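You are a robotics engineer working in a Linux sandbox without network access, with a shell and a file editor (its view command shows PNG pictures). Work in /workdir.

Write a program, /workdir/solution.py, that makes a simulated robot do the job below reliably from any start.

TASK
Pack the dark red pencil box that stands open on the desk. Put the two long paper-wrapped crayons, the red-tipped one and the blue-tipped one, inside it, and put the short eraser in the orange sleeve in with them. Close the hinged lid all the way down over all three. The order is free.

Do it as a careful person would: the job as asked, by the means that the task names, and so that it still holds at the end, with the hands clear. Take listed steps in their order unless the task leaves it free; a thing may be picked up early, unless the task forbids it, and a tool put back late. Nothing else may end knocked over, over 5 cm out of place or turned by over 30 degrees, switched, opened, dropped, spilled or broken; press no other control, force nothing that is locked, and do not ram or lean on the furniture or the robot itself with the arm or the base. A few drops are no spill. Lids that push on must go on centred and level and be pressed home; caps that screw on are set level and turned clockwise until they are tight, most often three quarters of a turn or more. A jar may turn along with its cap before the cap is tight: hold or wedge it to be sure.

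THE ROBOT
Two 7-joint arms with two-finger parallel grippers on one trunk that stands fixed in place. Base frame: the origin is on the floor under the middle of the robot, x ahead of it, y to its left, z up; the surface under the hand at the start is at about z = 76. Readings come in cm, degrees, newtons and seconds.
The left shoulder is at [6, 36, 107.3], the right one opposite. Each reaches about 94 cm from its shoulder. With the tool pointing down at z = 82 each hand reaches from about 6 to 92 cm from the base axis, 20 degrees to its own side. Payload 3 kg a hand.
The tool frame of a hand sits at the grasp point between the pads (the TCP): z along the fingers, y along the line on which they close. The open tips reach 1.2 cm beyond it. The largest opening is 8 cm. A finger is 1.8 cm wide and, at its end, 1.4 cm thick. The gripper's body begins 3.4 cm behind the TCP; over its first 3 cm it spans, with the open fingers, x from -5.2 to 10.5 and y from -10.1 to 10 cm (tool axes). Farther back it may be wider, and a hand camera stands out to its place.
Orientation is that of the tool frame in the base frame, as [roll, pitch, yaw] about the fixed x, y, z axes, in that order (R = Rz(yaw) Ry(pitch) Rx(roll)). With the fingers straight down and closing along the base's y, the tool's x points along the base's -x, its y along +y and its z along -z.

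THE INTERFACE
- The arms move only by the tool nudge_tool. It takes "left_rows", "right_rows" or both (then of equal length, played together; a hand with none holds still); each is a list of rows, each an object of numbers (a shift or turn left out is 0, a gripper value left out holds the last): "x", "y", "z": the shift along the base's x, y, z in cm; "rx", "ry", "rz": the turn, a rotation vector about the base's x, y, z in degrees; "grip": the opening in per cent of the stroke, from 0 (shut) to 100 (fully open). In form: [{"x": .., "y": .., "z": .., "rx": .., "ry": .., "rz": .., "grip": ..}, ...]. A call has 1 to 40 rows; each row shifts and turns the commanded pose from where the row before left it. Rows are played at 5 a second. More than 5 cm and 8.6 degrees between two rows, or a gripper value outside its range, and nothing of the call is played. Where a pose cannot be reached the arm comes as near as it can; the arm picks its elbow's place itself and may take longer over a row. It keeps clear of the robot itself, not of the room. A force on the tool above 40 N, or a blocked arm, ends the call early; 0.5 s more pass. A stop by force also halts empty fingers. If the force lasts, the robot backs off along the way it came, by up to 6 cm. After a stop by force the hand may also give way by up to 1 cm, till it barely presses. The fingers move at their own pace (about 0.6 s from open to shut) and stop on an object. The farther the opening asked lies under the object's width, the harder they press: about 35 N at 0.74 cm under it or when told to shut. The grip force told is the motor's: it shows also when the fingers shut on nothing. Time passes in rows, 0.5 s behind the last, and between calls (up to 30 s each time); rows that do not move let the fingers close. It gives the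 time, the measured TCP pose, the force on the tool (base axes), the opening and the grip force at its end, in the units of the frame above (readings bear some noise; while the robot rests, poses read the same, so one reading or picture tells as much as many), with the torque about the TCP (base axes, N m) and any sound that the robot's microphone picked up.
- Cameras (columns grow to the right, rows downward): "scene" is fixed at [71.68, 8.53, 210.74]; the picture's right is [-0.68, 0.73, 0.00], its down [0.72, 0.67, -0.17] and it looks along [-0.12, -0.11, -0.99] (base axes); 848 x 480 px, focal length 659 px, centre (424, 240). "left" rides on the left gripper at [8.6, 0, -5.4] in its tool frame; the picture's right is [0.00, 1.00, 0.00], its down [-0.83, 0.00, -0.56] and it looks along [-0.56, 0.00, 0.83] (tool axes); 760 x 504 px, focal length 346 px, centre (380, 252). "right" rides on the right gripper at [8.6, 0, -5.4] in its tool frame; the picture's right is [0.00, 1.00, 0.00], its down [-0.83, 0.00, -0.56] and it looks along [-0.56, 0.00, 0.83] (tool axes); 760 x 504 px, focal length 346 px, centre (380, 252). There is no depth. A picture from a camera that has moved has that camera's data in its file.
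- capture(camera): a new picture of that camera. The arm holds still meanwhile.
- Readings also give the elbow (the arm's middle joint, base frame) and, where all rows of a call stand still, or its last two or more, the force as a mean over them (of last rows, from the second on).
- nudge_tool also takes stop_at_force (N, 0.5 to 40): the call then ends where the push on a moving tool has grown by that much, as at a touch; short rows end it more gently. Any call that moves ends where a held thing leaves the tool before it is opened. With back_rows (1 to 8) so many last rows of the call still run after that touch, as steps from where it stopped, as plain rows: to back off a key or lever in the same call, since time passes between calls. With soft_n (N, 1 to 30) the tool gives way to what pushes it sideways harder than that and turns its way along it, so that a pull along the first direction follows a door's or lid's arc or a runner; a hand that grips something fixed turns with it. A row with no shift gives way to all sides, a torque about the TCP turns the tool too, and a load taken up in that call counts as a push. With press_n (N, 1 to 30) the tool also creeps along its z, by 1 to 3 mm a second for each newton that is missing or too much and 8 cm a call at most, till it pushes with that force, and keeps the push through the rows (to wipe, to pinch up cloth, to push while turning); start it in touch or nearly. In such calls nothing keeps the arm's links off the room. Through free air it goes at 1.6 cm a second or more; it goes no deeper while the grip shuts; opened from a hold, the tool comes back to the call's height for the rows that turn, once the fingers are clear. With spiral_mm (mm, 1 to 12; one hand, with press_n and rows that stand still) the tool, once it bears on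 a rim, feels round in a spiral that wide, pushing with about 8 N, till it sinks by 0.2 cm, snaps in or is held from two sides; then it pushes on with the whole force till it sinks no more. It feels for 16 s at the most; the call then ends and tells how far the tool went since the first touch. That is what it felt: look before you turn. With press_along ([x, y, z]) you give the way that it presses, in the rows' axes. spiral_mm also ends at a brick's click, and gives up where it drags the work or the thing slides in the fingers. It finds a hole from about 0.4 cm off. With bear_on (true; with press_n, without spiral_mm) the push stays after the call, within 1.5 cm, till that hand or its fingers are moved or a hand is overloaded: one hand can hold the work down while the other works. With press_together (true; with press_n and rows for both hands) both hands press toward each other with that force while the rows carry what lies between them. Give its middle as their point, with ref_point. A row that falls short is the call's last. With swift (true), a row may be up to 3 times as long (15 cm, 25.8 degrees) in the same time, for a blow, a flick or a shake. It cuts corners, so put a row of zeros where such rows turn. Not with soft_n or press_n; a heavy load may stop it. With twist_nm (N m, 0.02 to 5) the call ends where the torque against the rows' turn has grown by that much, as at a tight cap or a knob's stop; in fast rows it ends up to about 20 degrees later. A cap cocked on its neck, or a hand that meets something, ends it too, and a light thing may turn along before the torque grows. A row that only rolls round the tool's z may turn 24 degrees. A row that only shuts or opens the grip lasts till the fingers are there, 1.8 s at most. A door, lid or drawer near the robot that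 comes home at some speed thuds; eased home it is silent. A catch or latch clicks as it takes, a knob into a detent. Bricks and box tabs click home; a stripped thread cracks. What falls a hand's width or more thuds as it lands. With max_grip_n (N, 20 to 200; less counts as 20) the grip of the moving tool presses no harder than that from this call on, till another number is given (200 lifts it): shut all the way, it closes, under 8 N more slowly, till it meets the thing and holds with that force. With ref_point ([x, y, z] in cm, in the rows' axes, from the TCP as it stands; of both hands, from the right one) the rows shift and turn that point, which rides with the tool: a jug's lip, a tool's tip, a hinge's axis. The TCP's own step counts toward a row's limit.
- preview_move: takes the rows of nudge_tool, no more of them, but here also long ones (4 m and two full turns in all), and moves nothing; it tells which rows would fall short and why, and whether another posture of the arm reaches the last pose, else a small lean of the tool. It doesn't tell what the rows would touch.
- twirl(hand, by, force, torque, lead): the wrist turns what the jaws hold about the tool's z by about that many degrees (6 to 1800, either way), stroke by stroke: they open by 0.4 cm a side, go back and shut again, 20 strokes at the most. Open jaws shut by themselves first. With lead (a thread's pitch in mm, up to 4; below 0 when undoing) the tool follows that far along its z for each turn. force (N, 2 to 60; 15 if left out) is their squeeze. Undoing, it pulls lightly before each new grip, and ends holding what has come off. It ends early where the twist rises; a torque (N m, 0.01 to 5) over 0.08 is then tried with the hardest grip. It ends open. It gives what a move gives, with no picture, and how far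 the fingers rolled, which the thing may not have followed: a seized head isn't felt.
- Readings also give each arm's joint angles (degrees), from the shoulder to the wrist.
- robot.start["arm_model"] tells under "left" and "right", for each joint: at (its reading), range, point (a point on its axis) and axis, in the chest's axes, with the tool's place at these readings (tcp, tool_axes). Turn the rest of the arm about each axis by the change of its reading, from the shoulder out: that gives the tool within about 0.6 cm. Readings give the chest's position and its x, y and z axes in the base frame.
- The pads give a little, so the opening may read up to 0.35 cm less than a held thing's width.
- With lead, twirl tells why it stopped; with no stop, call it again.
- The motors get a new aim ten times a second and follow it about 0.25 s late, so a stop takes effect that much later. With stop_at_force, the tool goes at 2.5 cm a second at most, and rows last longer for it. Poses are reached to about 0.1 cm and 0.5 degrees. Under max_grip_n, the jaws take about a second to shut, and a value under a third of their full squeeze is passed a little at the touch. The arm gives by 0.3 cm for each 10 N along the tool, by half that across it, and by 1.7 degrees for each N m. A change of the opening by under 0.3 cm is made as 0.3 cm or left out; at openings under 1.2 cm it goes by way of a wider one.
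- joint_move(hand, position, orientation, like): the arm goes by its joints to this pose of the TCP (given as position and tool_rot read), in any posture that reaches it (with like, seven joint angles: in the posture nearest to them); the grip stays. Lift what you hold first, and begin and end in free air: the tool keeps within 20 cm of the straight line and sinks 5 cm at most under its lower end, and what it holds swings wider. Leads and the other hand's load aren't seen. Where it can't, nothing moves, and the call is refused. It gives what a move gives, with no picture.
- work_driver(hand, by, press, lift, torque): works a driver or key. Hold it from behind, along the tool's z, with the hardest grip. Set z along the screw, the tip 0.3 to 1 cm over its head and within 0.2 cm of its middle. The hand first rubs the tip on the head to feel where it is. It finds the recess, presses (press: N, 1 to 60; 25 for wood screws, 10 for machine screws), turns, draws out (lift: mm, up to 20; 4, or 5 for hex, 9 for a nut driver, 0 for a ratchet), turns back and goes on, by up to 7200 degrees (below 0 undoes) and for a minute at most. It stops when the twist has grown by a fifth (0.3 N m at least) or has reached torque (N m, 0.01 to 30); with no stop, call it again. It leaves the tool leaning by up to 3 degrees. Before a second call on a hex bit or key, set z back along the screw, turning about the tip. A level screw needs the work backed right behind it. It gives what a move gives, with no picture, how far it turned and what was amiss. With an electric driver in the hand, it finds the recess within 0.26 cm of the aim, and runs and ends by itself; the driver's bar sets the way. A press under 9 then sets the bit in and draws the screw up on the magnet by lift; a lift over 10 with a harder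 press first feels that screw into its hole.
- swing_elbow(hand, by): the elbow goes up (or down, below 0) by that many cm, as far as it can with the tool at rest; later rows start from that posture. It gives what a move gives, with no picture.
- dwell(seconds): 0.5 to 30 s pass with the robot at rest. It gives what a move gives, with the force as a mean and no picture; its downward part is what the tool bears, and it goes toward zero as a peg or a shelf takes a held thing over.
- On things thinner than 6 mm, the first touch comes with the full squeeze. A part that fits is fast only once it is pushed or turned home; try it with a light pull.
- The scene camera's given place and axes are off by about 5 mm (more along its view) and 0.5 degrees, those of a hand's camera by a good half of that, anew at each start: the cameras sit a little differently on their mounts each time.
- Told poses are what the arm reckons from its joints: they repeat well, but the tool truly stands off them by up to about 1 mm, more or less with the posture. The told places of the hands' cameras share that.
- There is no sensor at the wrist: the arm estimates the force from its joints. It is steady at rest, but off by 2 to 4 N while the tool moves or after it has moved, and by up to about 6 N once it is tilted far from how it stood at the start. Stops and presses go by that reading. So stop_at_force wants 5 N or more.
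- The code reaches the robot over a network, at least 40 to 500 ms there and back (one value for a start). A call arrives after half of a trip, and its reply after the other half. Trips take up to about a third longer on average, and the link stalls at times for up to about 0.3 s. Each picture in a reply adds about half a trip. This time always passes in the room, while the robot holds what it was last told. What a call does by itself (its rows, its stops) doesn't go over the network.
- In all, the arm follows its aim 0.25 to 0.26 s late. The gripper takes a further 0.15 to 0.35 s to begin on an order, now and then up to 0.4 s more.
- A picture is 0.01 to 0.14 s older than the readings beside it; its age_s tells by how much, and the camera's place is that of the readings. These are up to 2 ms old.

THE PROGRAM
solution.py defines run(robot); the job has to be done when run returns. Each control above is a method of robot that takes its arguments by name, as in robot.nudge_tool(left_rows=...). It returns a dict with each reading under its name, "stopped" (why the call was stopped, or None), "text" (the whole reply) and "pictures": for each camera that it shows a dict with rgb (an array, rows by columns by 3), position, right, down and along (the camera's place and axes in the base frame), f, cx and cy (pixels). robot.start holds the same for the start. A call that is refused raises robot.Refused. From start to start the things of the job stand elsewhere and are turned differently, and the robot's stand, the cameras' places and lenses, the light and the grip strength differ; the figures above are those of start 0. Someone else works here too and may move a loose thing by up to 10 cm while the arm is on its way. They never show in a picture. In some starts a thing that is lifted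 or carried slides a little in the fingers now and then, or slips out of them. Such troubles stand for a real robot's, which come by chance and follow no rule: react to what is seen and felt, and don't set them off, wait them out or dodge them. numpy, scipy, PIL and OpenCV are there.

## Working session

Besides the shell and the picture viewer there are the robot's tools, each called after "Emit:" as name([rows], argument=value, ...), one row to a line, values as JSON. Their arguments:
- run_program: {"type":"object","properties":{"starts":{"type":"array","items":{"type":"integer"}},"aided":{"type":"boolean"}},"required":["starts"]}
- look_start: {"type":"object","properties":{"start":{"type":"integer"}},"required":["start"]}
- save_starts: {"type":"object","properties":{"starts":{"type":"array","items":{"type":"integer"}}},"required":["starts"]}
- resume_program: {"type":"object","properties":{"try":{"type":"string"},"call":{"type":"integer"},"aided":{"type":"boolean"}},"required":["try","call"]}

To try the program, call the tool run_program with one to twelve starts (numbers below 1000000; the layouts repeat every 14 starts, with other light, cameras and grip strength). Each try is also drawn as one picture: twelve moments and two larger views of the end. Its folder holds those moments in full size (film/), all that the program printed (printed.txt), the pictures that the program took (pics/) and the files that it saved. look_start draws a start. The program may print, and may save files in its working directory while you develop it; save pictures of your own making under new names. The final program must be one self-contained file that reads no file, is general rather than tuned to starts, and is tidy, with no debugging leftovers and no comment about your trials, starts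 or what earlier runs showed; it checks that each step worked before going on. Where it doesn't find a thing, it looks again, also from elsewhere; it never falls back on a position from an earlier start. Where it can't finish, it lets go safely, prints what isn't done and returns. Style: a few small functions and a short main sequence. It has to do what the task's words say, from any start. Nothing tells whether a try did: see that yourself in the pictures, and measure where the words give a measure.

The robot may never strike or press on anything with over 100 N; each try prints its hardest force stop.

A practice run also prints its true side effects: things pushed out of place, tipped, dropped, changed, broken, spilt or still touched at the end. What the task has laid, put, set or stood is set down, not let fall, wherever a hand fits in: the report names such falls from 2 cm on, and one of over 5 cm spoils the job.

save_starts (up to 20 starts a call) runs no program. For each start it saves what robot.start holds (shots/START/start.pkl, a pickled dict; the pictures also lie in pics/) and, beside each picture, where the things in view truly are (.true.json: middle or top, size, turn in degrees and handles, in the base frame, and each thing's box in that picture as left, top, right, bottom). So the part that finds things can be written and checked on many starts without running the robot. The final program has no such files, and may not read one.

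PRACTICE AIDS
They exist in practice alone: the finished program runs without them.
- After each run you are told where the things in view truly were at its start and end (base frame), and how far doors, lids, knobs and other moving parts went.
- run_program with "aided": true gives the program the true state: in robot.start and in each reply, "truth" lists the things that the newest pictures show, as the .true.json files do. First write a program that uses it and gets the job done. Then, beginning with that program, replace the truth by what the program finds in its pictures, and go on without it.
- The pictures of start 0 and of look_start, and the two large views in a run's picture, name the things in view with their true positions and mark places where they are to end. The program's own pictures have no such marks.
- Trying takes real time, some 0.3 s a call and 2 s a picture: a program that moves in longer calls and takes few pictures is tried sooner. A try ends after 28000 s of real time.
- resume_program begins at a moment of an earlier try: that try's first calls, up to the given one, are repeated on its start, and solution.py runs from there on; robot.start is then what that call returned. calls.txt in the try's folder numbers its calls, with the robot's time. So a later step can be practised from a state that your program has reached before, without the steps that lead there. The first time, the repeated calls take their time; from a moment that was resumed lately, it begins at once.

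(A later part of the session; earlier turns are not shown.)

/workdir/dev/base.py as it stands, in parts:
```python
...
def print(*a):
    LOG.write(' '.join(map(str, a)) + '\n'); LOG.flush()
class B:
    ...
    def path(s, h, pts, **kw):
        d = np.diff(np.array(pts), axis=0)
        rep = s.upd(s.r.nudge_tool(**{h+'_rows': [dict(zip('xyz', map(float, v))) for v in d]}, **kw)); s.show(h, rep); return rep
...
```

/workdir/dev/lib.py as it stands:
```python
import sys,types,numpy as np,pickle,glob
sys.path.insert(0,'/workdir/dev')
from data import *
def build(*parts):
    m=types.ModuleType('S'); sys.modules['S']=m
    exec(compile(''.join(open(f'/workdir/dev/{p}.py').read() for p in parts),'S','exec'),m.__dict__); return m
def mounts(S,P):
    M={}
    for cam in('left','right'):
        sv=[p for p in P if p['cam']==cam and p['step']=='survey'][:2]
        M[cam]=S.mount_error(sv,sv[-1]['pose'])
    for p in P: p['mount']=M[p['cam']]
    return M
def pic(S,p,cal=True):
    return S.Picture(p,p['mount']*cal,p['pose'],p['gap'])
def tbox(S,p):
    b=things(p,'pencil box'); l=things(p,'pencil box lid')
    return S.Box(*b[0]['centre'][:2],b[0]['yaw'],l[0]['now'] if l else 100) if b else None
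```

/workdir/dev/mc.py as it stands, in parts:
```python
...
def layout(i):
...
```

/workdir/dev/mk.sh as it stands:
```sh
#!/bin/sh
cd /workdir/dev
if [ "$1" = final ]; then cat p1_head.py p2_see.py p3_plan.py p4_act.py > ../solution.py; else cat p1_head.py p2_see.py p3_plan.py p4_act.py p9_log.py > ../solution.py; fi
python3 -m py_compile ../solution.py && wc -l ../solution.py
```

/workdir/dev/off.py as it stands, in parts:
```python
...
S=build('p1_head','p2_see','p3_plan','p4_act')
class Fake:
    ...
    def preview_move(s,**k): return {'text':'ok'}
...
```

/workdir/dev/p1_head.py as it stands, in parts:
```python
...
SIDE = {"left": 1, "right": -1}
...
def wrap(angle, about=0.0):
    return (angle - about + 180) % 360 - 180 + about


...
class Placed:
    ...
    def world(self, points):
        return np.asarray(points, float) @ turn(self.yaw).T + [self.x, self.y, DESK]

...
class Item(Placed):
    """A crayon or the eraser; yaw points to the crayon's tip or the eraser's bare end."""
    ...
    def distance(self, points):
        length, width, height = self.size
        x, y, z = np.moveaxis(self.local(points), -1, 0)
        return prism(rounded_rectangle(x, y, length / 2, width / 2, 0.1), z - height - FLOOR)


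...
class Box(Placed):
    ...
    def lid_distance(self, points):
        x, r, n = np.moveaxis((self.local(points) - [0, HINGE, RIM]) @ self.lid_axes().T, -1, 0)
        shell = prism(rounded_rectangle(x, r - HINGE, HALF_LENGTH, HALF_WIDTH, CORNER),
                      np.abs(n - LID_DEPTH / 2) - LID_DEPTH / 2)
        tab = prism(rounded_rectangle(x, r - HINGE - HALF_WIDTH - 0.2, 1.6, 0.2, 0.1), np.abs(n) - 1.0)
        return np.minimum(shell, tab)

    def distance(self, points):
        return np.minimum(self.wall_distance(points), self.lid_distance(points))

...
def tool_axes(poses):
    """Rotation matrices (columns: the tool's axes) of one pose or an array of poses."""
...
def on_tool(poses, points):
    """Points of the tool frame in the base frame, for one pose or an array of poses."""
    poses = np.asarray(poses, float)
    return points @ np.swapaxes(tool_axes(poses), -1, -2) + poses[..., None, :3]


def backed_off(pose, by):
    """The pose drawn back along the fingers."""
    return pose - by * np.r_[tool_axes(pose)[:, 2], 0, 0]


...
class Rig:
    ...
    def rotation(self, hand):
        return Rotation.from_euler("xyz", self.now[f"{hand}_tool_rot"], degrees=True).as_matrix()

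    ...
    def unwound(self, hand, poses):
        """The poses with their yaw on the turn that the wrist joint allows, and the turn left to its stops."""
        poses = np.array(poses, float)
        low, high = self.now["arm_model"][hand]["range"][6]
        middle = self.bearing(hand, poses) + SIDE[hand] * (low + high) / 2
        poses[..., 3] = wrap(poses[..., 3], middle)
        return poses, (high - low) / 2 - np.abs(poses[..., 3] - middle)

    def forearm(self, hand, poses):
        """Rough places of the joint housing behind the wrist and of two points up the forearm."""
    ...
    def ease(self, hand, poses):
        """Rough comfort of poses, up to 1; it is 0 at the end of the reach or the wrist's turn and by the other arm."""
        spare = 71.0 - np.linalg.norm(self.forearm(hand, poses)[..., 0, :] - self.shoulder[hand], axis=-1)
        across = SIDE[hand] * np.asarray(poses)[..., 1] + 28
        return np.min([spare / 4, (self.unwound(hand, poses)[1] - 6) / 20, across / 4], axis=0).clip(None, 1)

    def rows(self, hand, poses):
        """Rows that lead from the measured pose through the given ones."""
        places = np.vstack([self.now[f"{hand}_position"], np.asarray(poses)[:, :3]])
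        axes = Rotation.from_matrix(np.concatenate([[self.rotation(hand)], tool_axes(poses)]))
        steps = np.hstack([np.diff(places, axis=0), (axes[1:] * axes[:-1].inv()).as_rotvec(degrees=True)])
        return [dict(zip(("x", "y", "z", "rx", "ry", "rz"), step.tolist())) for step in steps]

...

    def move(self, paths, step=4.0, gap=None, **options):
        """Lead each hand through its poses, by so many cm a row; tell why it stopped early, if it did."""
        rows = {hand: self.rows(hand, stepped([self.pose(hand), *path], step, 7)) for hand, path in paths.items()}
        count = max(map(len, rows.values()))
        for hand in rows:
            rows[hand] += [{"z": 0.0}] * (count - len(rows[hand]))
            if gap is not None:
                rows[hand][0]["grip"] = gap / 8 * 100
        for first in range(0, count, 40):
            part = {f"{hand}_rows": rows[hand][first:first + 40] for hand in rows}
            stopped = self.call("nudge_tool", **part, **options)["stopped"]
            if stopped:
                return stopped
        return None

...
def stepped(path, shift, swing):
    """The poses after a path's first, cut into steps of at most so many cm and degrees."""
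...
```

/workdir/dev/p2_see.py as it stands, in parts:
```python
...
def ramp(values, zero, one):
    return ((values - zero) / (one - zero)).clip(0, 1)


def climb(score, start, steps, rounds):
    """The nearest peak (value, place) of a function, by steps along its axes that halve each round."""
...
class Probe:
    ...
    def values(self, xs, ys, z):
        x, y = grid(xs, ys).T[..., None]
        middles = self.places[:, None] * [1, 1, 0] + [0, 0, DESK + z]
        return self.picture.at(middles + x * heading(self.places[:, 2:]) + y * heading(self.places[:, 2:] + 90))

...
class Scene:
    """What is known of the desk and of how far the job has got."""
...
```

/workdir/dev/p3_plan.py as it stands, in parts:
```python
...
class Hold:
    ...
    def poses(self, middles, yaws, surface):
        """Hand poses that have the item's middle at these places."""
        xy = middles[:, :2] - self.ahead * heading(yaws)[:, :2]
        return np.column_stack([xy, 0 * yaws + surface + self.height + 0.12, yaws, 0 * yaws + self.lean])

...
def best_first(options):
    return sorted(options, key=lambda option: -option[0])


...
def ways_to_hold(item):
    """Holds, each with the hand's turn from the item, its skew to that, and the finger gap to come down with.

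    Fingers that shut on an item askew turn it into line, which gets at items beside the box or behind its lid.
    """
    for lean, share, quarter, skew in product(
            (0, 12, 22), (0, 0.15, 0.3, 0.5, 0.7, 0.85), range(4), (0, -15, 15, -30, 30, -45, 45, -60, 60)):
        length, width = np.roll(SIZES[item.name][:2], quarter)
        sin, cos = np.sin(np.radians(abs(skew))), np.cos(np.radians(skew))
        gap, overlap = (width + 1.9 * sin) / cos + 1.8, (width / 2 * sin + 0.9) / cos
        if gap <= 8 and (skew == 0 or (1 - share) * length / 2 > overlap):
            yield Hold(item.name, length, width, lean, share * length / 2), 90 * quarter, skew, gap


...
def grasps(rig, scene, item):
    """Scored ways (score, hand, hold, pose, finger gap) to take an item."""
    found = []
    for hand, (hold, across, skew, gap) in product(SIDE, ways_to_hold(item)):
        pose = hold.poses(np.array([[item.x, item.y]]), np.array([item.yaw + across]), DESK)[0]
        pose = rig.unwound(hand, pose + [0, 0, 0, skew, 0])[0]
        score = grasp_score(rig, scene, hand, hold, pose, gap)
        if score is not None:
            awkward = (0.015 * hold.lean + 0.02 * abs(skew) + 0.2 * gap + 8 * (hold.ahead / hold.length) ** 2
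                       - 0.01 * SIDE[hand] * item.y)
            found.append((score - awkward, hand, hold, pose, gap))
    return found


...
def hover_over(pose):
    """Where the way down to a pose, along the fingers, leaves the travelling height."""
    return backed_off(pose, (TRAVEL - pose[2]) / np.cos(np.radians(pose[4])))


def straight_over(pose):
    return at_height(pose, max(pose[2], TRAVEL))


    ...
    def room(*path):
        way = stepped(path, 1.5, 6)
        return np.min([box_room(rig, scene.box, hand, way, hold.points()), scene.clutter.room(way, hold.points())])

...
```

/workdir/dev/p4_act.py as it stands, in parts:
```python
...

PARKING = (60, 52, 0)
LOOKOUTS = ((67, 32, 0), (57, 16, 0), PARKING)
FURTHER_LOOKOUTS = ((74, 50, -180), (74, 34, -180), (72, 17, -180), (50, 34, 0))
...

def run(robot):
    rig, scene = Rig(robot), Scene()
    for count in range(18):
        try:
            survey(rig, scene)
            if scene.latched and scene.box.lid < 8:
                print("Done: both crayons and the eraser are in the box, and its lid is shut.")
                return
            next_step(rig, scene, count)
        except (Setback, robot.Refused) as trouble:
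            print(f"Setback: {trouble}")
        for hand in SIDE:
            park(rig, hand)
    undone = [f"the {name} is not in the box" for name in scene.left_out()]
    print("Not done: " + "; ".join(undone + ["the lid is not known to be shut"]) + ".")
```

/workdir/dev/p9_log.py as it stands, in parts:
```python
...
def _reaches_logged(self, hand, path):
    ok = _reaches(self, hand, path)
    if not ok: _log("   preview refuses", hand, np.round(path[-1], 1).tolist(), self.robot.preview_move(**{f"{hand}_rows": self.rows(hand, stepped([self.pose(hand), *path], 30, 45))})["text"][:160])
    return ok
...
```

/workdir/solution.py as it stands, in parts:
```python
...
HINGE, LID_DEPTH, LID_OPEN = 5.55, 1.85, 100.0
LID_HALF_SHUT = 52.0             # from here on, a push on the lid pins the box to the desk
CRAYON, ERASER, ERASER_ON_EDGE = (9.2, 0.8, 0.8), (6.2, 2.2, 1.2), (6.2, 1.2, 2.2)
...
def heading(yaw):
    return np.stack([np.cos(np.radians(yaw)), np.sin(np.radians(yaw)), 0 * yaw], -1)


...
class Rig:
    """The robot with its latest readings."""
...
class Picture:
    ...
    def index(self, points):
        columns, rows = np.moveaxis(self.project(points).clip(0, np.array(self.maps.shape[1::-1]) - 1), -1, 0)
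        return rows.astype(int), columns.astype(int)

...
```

```bash
cd /workdir; python3 - <<'E'
p='dev/p3_plan.py'; s=open(p).read()
s=s.replace('''    Fingers that shut on an item askew turn it into line, which gets at items beside the box or behind its lid.
''','''    Fingers that shut on an item askew turn it into line, which gets at items beside the box or behind its lid.
    The more askew they are, the more upright they have to be, or their raised edge rides over it.
''')
s=s.replace("if gap <= 8 and (skew == 0 or (1 - share) * length / 2 > overlap):","if gap <= 8 and lean * abs(skew) <= 360 and (skew == 0 or (1 - share) * length / 2 > overlap):")
s=s.replace("awkward = (0.015 * hold.lean + 0.02 * abs(skew) + 0.2 * gap","awkward = (0.015 * hold.lean + (skew / 35) ** 2 + 0.2 * gap")
open(p,'w').write(s)
E
cat dev/mc.py; python3 dev/off.py 014_start34 014_start31 014_start26 014_start29; time python3 dev/mc.py 12 2>&1 | tail -30
```

```text
import sys,json,time; sys.path.insert(0,'/workdir/dev')
from off import *
class NoClutter:
    def __init__(s,e): s.edge=e
    def room(s,poses,points): return np.full(np.shape(poses)[:-1],5.0)
def layout(i):
    st=pickle.load(open(f'/workdir/shots/{i}/start.pkl','rb')); T={}
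    for cam in('scene','left','right'):
        for t in json.load(open(f'/workdir/shots/{i}/pics/000_{cam}.true.json'))['things']: T[t['name'],tuple(t['centre'])]=t
    T=list(T.values()); sc=S.Scene()
    b=[t for t in T if t['name']=='pencil box'][0]; sc.box=S.Box(*b['centre'][:2],b['yaw'])
    for n,t in zip(S.SIZES,[t for t in T if t['name']=='crayon']+[t for t in T if t['name']=='eraser']): sc.items[n]=S.Item(*t['centre'][:2],t['yaw'],n,S.SIZES[n])
    sc.clutter=NoClutter([50,40,50,45,45,50,45,50,45,50,40,50,45,45][i])
    return S.Rig(Fake(st)),sc
def moved(rng,sc,it):
    while True:
        a,r=rng.uniform(0,360),rng.uniform(4,10)
        n=S.replace(it,x=it.x+r*S.heading(a)[0],y=it.y+r*S.heading(a)[1])
        line=n.world(S.grid(np.linspace(-.5,.5,9)*n.size[0],(-n.size[1]/2,n.size[1]/2),(0.5,)))
        x,y,_=sc.box.local(line).T
        if S.rounded_rectangle(x,y,10.15,5.25,2.2).min()>.3 and line[:,0].min()>sc.clutter.edge and line[:,0].max()<sc.clutter.edge+28: return n
if __name__=='__main__':
    rng=np.random.default_rng(0); N=bad=relay=0
    for i in range(14):
        rig,sc=layout(i)
        for name,it in list(sc.items.items()):
            for k in range(int(sys.argv[1])):
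                n=sc.items[name]=moved(rng,sc,it); N+=1
                if np.hypot(n.x-sc.box.x,n.y-sc.box.y)>19 and n.x<74: continue
                g=S.grasps(rig,sc,n)
                if not g: bad+=1; print(i,name,'local',sc.box.local([n.x,n.y,76])[:2],round(S.wrap(2*(n.yaw-sc.box.yaw))/2),'at',round(n.x),round(n.y))
            sc.items[name]=it
    print(N,bad)
014_start34 eraser right 0 0.0 [ 45.6 -16.5  77.3  78.7   0. ] skew 0 body 5.0 fingers 5.0 7.6s
014_start34 red crayon left 22 0.7 [ 67.8  34.9  77.6 -76.7  22. ] skew 15 body 0.2 fingers 1.2 2.0s
014_start34 blue crayon left 12 1.4 [50.6 24.  77.5 39.2 12. ] skew 0 body 5.0 fingers 5.0 3.9s
  lid left 0.0 0.0
014_start31 eraser right 22 1.6 [ 57.4 -13.3  77.6  98.8  22. ] skew 0 body 3.0 fingers 8.3 1.3s
014_start31 red crayon left 12 1.4 [65.1 35.5 77.5 31.7 12. ] skew -30 body 2.4 fingers 3.7 1.7s
014_start31 blue crayon left 12 1.4 [ 63.8  26.2  77.5 -32.3  12. ] skew 15 body 2.2 fingers 5.5 1.8s
  lid left 0.0 0.0
014_start26 red crayon left 12 1.4 [  47.5   28.2   77.5 -106.1   12. ] skew 0 body 5.0 fingers 5.0 2.8s
014_start26 eraser right 12 0.5 [ 65.3 -43.2  77.5  78.8  12. ] skew 0 body 1.8 fingers 3.5 3.5s
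014_start26 blue crayon left 12 1.4 [  63.1   15.9   77.5 -150.1   12. ] skew 0 body 2.3 fingers 11.8 3.2s
  lid left 0.0 -2.1
014_start29 eraser right 0 0.0 [ 43.2 -15.3  77.3  84.8   0. ] skew 0 body 5.0 fingers 5.0 5.9s
014_start29 red crayon left 12 1.4 [58.7 28.9 77.5 29.9 12. ] skew 0 body 3.2 fingers 9.2 1.8s
014_start29 blue crayon left 22 0.7 [47.2 20.  77.6  2.1 22. ] skew 0 body 5.0 fingers 5.2 3.1s
  lid right 0.0 0.0
1 blue crayon local [ 0.4 15.3] -5 at 49 14
2 eraser local [0.2 8.9] 74 at 61 -8
2 eraser local [3.2 8.9] 74 at 61 -5
3 eraser local [-8.9  8.7] -66 at 61 -10
3 eraser local [1.1 9.7] -66 at 51 -8
10 blue crayon local [11.5  1.4] 88 at 47 24
504 6
real	0m39.877s
user	0m39.975s
sys	0m0.048s
```

```bash
cd /workdir; cat > /tmp/t1.py <<'E'
import sys; sys.path.insert(0,'/workdir/dev')
from mc import *
rig,sc=layout(1)
b=sc.box; print(b)
for ly in (11,13,14,15.3,16,17,18,19,20):
    p=b.world([0.4,ly,0]); n=sc.items['blue crayon']=S.Item(p[0],p[1],b.yaw-5,'blue crayon',S.CRAYON)
    g=S.best_first(S.grasps(rig,sc,n)); print(ly,len(g),[(round(x[0],1),x[1],x[2].lean,round(S.wrap(2*(x[3][3]-n.yaw))/2)) for x in g[:3]])
p=b.world([0.4,15.3,0]); n=S.Item(p[0],p[1],b.yaw-5,'blue crayon',S.CRAYON)
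for hand in S.SIDE:
  for hold,across,skew,gap in S.ways_to_hold(n):
    if abs(skew)==60 and hold.ahead==0:
        pose = hold.poses(np.array([[n.x, n.y]]), np.array([n.yaw + across]), 76)[0]
        pose = rig.unwound(hand, pose + [0, 0, 0, skew, 0])[0]
        way = np.array([S.backed_off(pose, by) for by in (0, 2.5, 5, 8, 11, 14, 17)])
        print(hand,across,skew,rig.ease(hand,way).min().round(1),b.distance(S.on_tool(way,S.BODY_POINTS)).min().round(1),(b.lid_distance(rig.forearm(hand,way)).min()-7).round(1))
E
python3 /tmp/t1.py
```

```text
Box(x=50.0, y=-1.0, yaw=7.0, lid=100.0)
11 0 []
13 0 []
14 0 []
15.3 0 []
16 2 [(np.float64(-0.7), 'left', 0, -60), (np.float64(-1.5), 'right', 0, -60)]
17 6 [(np.float64(1.1), 'left', 0, -60), (np.float64(0.9), 'left', 0, -60), (np.float64(0.8), 'left', 0, -60)]
18 24 [(np.float64(2.5), 'left', 0, -60), (np.float64(2.5), 'left', 0, -60), (np.float64(2.4), 'left', 0, -60)]
19 85 [(np.float64(4.9), 'left', 12, -30), (np.float64(4.8), 'left', 12, -30), (np.float64(4.8), 'left', 12, -30)]
20 234 [(np.float64(5.7), 'left', 22, -15), (np.float64(5.6), 'left', 22, -15), (np.float64(5.6), 'left', 12, -15)]
left 0 -60 1.0 -0.6 6.8
left 0 60 1.0 -0.9 6.8
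left 180 -60 -0.4 -0.9 6.8
left 180 60 1.0 -0.9 6.8
right 0 -60 0.3 -0.6 1.2
right 0 60 1.0 -0.9 1.2
right 180 -60 1.0 -0.9 1.2
right 180 60 0.5 -0.9 1.2
```

```bash
cd /workdir; python3 - <<'E'
p='dev/p3_plan.py'; s=open(p).read()
s=s.replace('''    The more askew they are, the more upright they have to be, or their raised edge rides over it.
''','')
s=s.replace("if gap <= 8 and lean * abs(skew) <= 360 and (skew","if gap <= 8 and (skew")
s=s.replace('''            awkward = (0.015 * hold.lean + (skew / 35) ** 2 + 0.2 * gap + 8 * (hold.ahead / hold.length) ** 2
                       - 0.01 * SIDE[hand] * item.y)
''','''            may_ride_over = hold.lean * abs(skew) > 360
            awkward = (0.015 * hold.lean + (skew / 35) ** 2 + 4 * may_ride_over + 0.2 * gap
                       + 8 * (hold.ahead / hold.length) ** 2 - 0.01 * SIDE[hand] * item.y)
''')
open(p,'w').write(s)
E
sed -n '/^def ways_to_hold/,/^def choose_grasp/p' dev/p3_plan.py; python3 /tmp/t1.py | head -10; python3 dev/off.py 014_start34 014_start31
```

```text
def ways_to_hold(item):
    """Holds, each with the hand's turn from the item, its skew to that, and the finger gap to come down with.

    Fingers that shut on an item askew turn it into line, which gets at items beside the box or behind its lid.
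    """
    for lean, share, quarter, skew in product(
            (0, 12, 22), (0, 0.15, 0.3, 0.5, 0.7, 0.85), range(4), (0, -15, 15, -30, 30, -45, 45, -60, 60)):
        length, width = np.roll(SIZES[item.name][:2], quarter)
        sin, cos = np.sin(np.radians(abs(skew))), np.cos(np.radians(skew))
        gap, overlap = (width + 1.9 * sin) / cos + 1.8, (width / 2 * sin + 0.9) / cos
        if gap <= 8 and (skew == 0 or (1 - share) * length / 2 > overlap):
            yield Hold(item.name, length, width, lean, share * length / 2), 90 * quarter, skew, gap


def grasp_score(rig, scene, hand, hold, pose, gap):
    """How freely a hand comes down to a pose along its fingers; None where it cannot."""
    way = np.array([backed_off(pose, by) for by in (0, 2.5, 5, 8, 11, 14, 17)])
    ease, fingers = rig.ease(hand, way).min(), finger_points(gap)
    if ease <= 0:
        return None
    free = box_room(rig, scene.box, hand, way, np.vstack([BODY_POINTS, fingers])).min()
    if free <= 0.1:
        return None
    apart = min(item_room(scene, hold.name, way[:1], fingers)[0], scene.clutter.room(way[:2], fingers).min())
    tried = sum(np.hypot(*(pose - old)[:2]) < 1 and abs(wrap(2 * (pose - old)[3])) < 40 for old in scene.grasps_tried)
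    return (2.5 * (min(free, 1.2) + min(apart, 1.0)) + 0.3 * min(free, 3) + headroom(scene, way)
            + 0.6 * ease - 1.5 * tried)


def grasps(rig, scene, item):
    """Scored ways (score, hand, hold, pose, finger gap) to take an item."""
    found = []
    for hand, (hold, across, skew, gap) in product(SIDE, ways_to_hold(item)):
        pose = hold.poses(np.array([[item.x, item.y]]), np.array([item.yaw + across]), DESK)[0]
        pose = rig.unwound(hand, pose + [0, 0, 0, skew, 0])[0]
        score = grasp_score(rig, scene, hand, hold, pose, gap)
        if score is not None:
            may_ride_over = hold.lean * abs(skew) > 360
            awkward = (0.015 * hold.lean + (skew / 35) ** 2 + 4 * may_ride_over + 0.2 * gap
                       + 8 * (hold.ahead / hold.length) ** 2 - 0.01 * SIDE[hand] * item.y)
            found.append((score - awkward, hand, hold, pose, gap))
    return found


def choose_grasp(rig, scene, item):
Box(x=50.0, y=-1.0, yaw=7.0, lid=100.0)
11 0 []
13 6 [(np.float64(-3.9), 'left', 22, -60), (np.float64(-4.0), 'left', 22, -60), (np.float64(-4.1), 'left', 22, -60)]
14 5 [(np.float64(-1.9), 'left', 22, -60), (np.float64(-2.0), 'left', 22, -60), (np.float64(-2.1), 'left', 22, -60)]
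15.3 21 [(np.float64(-1.6), 'left', 22, -60), (np.float64(-1.6), 'left', 22, -60), (np.float64(-1.7), 'left', 22, -60)]
16 28 [(np.float64(-0.4), 'left', 22, -45), (np.float64(-0.5), 'left', 22, -45), (np.float64(-0.5), 'left', 22, -45)]
17 54 [(np.float64(1.1), 'left', 0, -60), (np.float64(0.9), 'left', 0, -60), (np.float64(0.8), 'left', 0, -60)]
18 81 [(np.float64(2.5), 'left', 0, -60), (np.float64(2.5), 'left', 0, -60), (np.float64(2.4), 'left', 0, -60)]
19 144 [(np.float64(4.9), 'left', 12, -30), (np.float64(4.8), 'left', 12, -30), (np.float64(4.8), 'left', 12, -30)]
20 292 [(np.float64(5.7), 'left', 22, -15), (np.float64(5.6), 'left', 22, -15), (np.float64(5.6), 'left', 12, -15)]
014_start34 eraser right 0 0.0 [ 45.6 -16.5  77.3  78.7   0. ] skew 0 body 5.0 fingers 5.0 6.6s
014_start34 red crayon left 22 0.7 [ 67.8  34.9  77.6 -76.7  22. ] skew 15 body 0.2 fingers 1.2 1.9s
014_start34 blue crayon left 12 1.4 [50.6 24.  77.5 39.2 12. ] skew 0 body 5.0 fingers 5.0 3.6s
  lid left 0.0 0.0
014_start31 eraser right 22 1.6 [ 57.4 -13.3  77.6  98.8  22. ] skew 0 body 3.0 fingers 8.3 1.3s
014_start31 red crayon left 12 1.4 [65.1 35.5 77.5 31.7 12. ] skew -30 body 2.4 fingers 3.7 1.8s
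014_start31 blue crayon left 12 1.4 [ 63.8  26.2  77.5 -32.3  12. ] skew 15 body 2.2 fingers 5.5 2.0s
  lid left 0.0 0.0
```

```bash
cd /workdir; python3 - <<'E'
p='dev/p1_head.py'; s=open(p).read()
old=s[s.index('    def rows(self, hand, poses):'):s.index('    def move(self, paths')]
new='''    def rows(self, hand, path, shift, swing):
        """Rows of about so many cm and degrees at most that lead from the measured pose along a path."""
        poses = stepped([self.pose(hand), *path], shift, swing)
        places = np.vstack([self.now[f"{hand}_position"], poses[:, :3]])
        axes = Rotation.from_matrix(np.concatenate([[self.rotation(hand)], tool_axes(poses)]))
        steps = np.hstack([np.diff(places, axis=0), (axes[1:] * axes[:-1].inv()).as_rotvec(degrees=True)])
        parts = 1 + np.int32(np.linalg.norm(steps[:, 3:], axis=1) / (swing + 1.5))
        return [dict(zip(("x", "y", "z", "rx", "ry", "rz"), step.tolist()))
                for step in np.repeat(steps / parts[:, None], parts, axis=0)]

    def reaches(self, hand, path):
        return "fall short" not in self.robot.preview_move(**{f"{hand}_rows": self.rows(hand, path, 30, 45)})["text"]

'''
s=s.replace(old,new)
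s=s.replace("rows = {hand: self.rows(hand, stepped([self.pose(hand), *path], step, 7)) for hand, path in paths.items()}","rows = {hand: self.rows(hand, path, step, 7) for hand, path in paths.items()}")
open(p,'w').write(s)
p='dev/p9_log.py'; s=open(p).read()
s=s.replace("self.rows(hand, stepped([self.pose(hand), *path], 30, 45))","self.rows(hand, path, 30, 45)")
open(p,'w').write(s)
E
dev/mk.sh final; awk 'length>120{print FILENAME":"NR": "length": "$0}' solution.py
python3 - <<'E'
import ast,re
src=open('/workdir/solution.py').read(); t=ast.parse(src)
names=set()
for n in ast.walk(t):
    if isinstance(n,(ast.FunctionDef,ast.ClassDef)): names.add(n.name)
    if isinstance(n,ast.Name) and isinstance(n.ctx,ast.Store): names.add(n.id)
    if isinstance(n,ast.alias): names.add(n.asname or n.name)
    if isinstance(n,ast.Attribute) and isinstance(n.ctx,ast.Store): names.add(n.attr)
print([n for n in names if len(re.findall(r'\b'+n+r'\b',src))<2])
for f in ast.walk(t):
    if isinstance(f,ast.FunctionDef):
        st={n.id for n in ast.walk(f) if isinstance(n,ast.Name) and isinstance(n.ctx,ast.Store)}|{a.arg for a in f.args.args}
        ld={n.id for n in ast.walk(f) if isinstance(n,ast.Name) and isinstance(n.ctx,ast.Load)}
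        u=st-ld-{'_','self'}
        if u: print(f.name,u)
        if f.end_lineno-f.lineno>22: print('long',f.name,f.end_lineno-f.lineno)
E
```

```text
1039 ../solution.py
solution.py:417: 122:         guesses += [(last.x, last.y, last.yaw, angle) for angle in ((0, LID_HALF_SHUT, LID_OPEN) if lid_free else (lid,))]
solution.py:418: 121:     guess = max((climb(rough, guess, (1.2, 1.2, 8, 16 * lid_free), 3) for guess in guesses), key=lambda peak: peak[0])[1]
solution.py:458: 124:     for xs, ys, x_step, y_step in ((sleeved, (-half,), 0, -0.25), (sleeved, (half,), 0, 0.25), ((-5.1,), across, -0.25, 0)):
solution.py:500: 123:         found.append((score * ramp(near[wax].max(), -0.3, 0.5), Item(*(x, y) + 0.6 * heading(yaw)[:2], yaw, name, CRAYON)))
solution.py:744: 123:     """Poses that lift the held item, straight up if there is room, and bring it over its target no higher than need be."""
solution.py:750: 121:     top = max(straight_over(start), hover_over(start), key=lambda top: min(room(start, top), 3 * rig.ease(hand, top), 1))
solution.py:813: 124:                      + [[0, 0, z, 5.5] for z in (-15, -22, -27)] + [[-4, 0, -6.3, 2.7], [9.3, 0, -6.6, 2.5], [0, 0, -1, 3]])
['run']
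```

```bash
cd /workdir; python3 - <<'E'
def sub(p,pairs):
    s=open(p).read()
    for a,b in pairs:
        if a not in s: print('MISSING',a[:60]); continue
        s=s.replace(a,b)
    open(p,'w').write(s)
sub('dev/p2_see.py',[
('''        guesses += [(last.x, last.y, last.yaw, angle) for angle in ((0, LID_HALF_SHUT, LID_OPEN) if lid_free else (lid,))]
    guess = max((climb(rough, guess, (1.2, 1.2, 8, 16 * lid_free), 3) for guess in guesses), key=lambda peak: peak[0])[1]
    x, y, yaw, lid = climb(fine, guess, (0.4, 0.4, 2, 4 * lid_free), 4)[1]
''','''        angles = (0, LID_HALF_SHUT, LID_OPEN) if lid_free else (lid,)
        guesses += [(last.x, last.y, last.yaw, angle) for angle in angles]
    peaks = [climb(rough, guess, (1.2, 1.2, 8, 16 * lid_free), 3) for guess in guesses]
    x, y, yaw, lid = climb(fine, max(peaks, key=lambda peak: peak[0])[1], (0.4, 0.4, 2, 4 * lid_free), 4)[1]
'''),
('''    for xs, ys, x_step, y_step in ((sleeved, (-half,), 0, -0.25), (sleeved, (half,), 0, 0.25), ((-5.1,), across, -0.25, 0)):
        inside, outside = (probe.values(np.add(xs, way * x_step), np.add(ys, way * y_step), height) for way in (-1, 1))
''','''    for xs, ys, dx, dy in ((sleeved, (-half,), 0, -0.25), (sleeved, (half,), 0, 0.25), ((-5.1,), across, -0.25, 0)):
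        inside, outside = (probe.values(np.add(xs, way * dx), np.add(ys, way * dy), height) for way in (-1, 1))
'''),
('''        found.append((score * ramp(near[wax].max(), -0.3, 0.5), Item(*(x, y) + 0.6 * heading(yaw)[:2], yaw, name, CRAYON)))
''','''        crayon = Item(*(x, y) + 0.6 * heading(yaw)[:2], yaw, name, CRAYON)
        found.append((score * ramp(near[wax].max(), -0.3, 0.5), crayon))
''')])
sub('dev/p3_plan.py',[
('''"""Poses that lift the held item, straight up if there is room, and bring it over its target no higher than need be."""''',
 '''"""Poses that lift the held item, straight up if there is room, and bring it low over to its target."""'''),
('''    top = max(straight_over(start), hover_over(start), key=lambda top: min(room(start, top), 3 * rig.ease(hand, top), 1))
''','''    tops = straight_over(start), hover_over(start)
    top = max(tops, key=lambda pose: min(room(start, pose), 3 * rig.ease(hand, pose), 1))
'''),
('''                     + [[0, 0, z, 5.5] for z in (-15, -22, -27)] + [[-4, 0, -6.3, 2.7], [9.3, 0, -6.6, 2.5], [0, 0, -1, 3]])
''','''                     + [[0, 0, z, 5.5] for z in (-15, -22, -27)]
                     + [[-4, 0, -6.3, 2.7], [9.3, 0, -6.6, 2.5], [0, 0, -1, 3]])
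''')])
sub('dev/p4_act.py',[
('''def run(robot):
    rig, scene = Rig(robot), Scene()
    for count in range(18):
''','''def run(robot):
    """Look at the desk, take the next step, and look again to see whether it worked."""
    rig, scene = Rig(robot), Scene()
    for count in range(ROUNDS):
'''),
('''PARKING = (60, 52, 0)
''','''ROUNDS = 18
PARKING = (60, 52, 0)
''')])
E
dev/mk.sh final; awk 'length>120{print FILENAME":"NR": "length": "$0}' solution.py; grep -n -i -E "open\(|pickle|truth|start [0-9]|debug|trial" solution.py; python3 dev/off.py 014_start34; cp solution.py dev/final_a.py
```

```text
1045 ../solution.py
014_start34 eraser right 0 0.0 [ 45.6 -16.5  77.3  78.7   0. ] skew 0 body 5.0 fingers 5.0 5.8s
014_start34 red crayon left 22 0.7 [ 67.8  34.9  77.6 -76.7  22. ] skew 15 body 0.2 fingers 1.2 1.6s
014_start34 blue crayon left 12 1.4 [50.6 24.  77.5 39.2 12. ] skew 0 body 5.0 fingers 5.0 2.9s
  lid left 0.0 0.0
```

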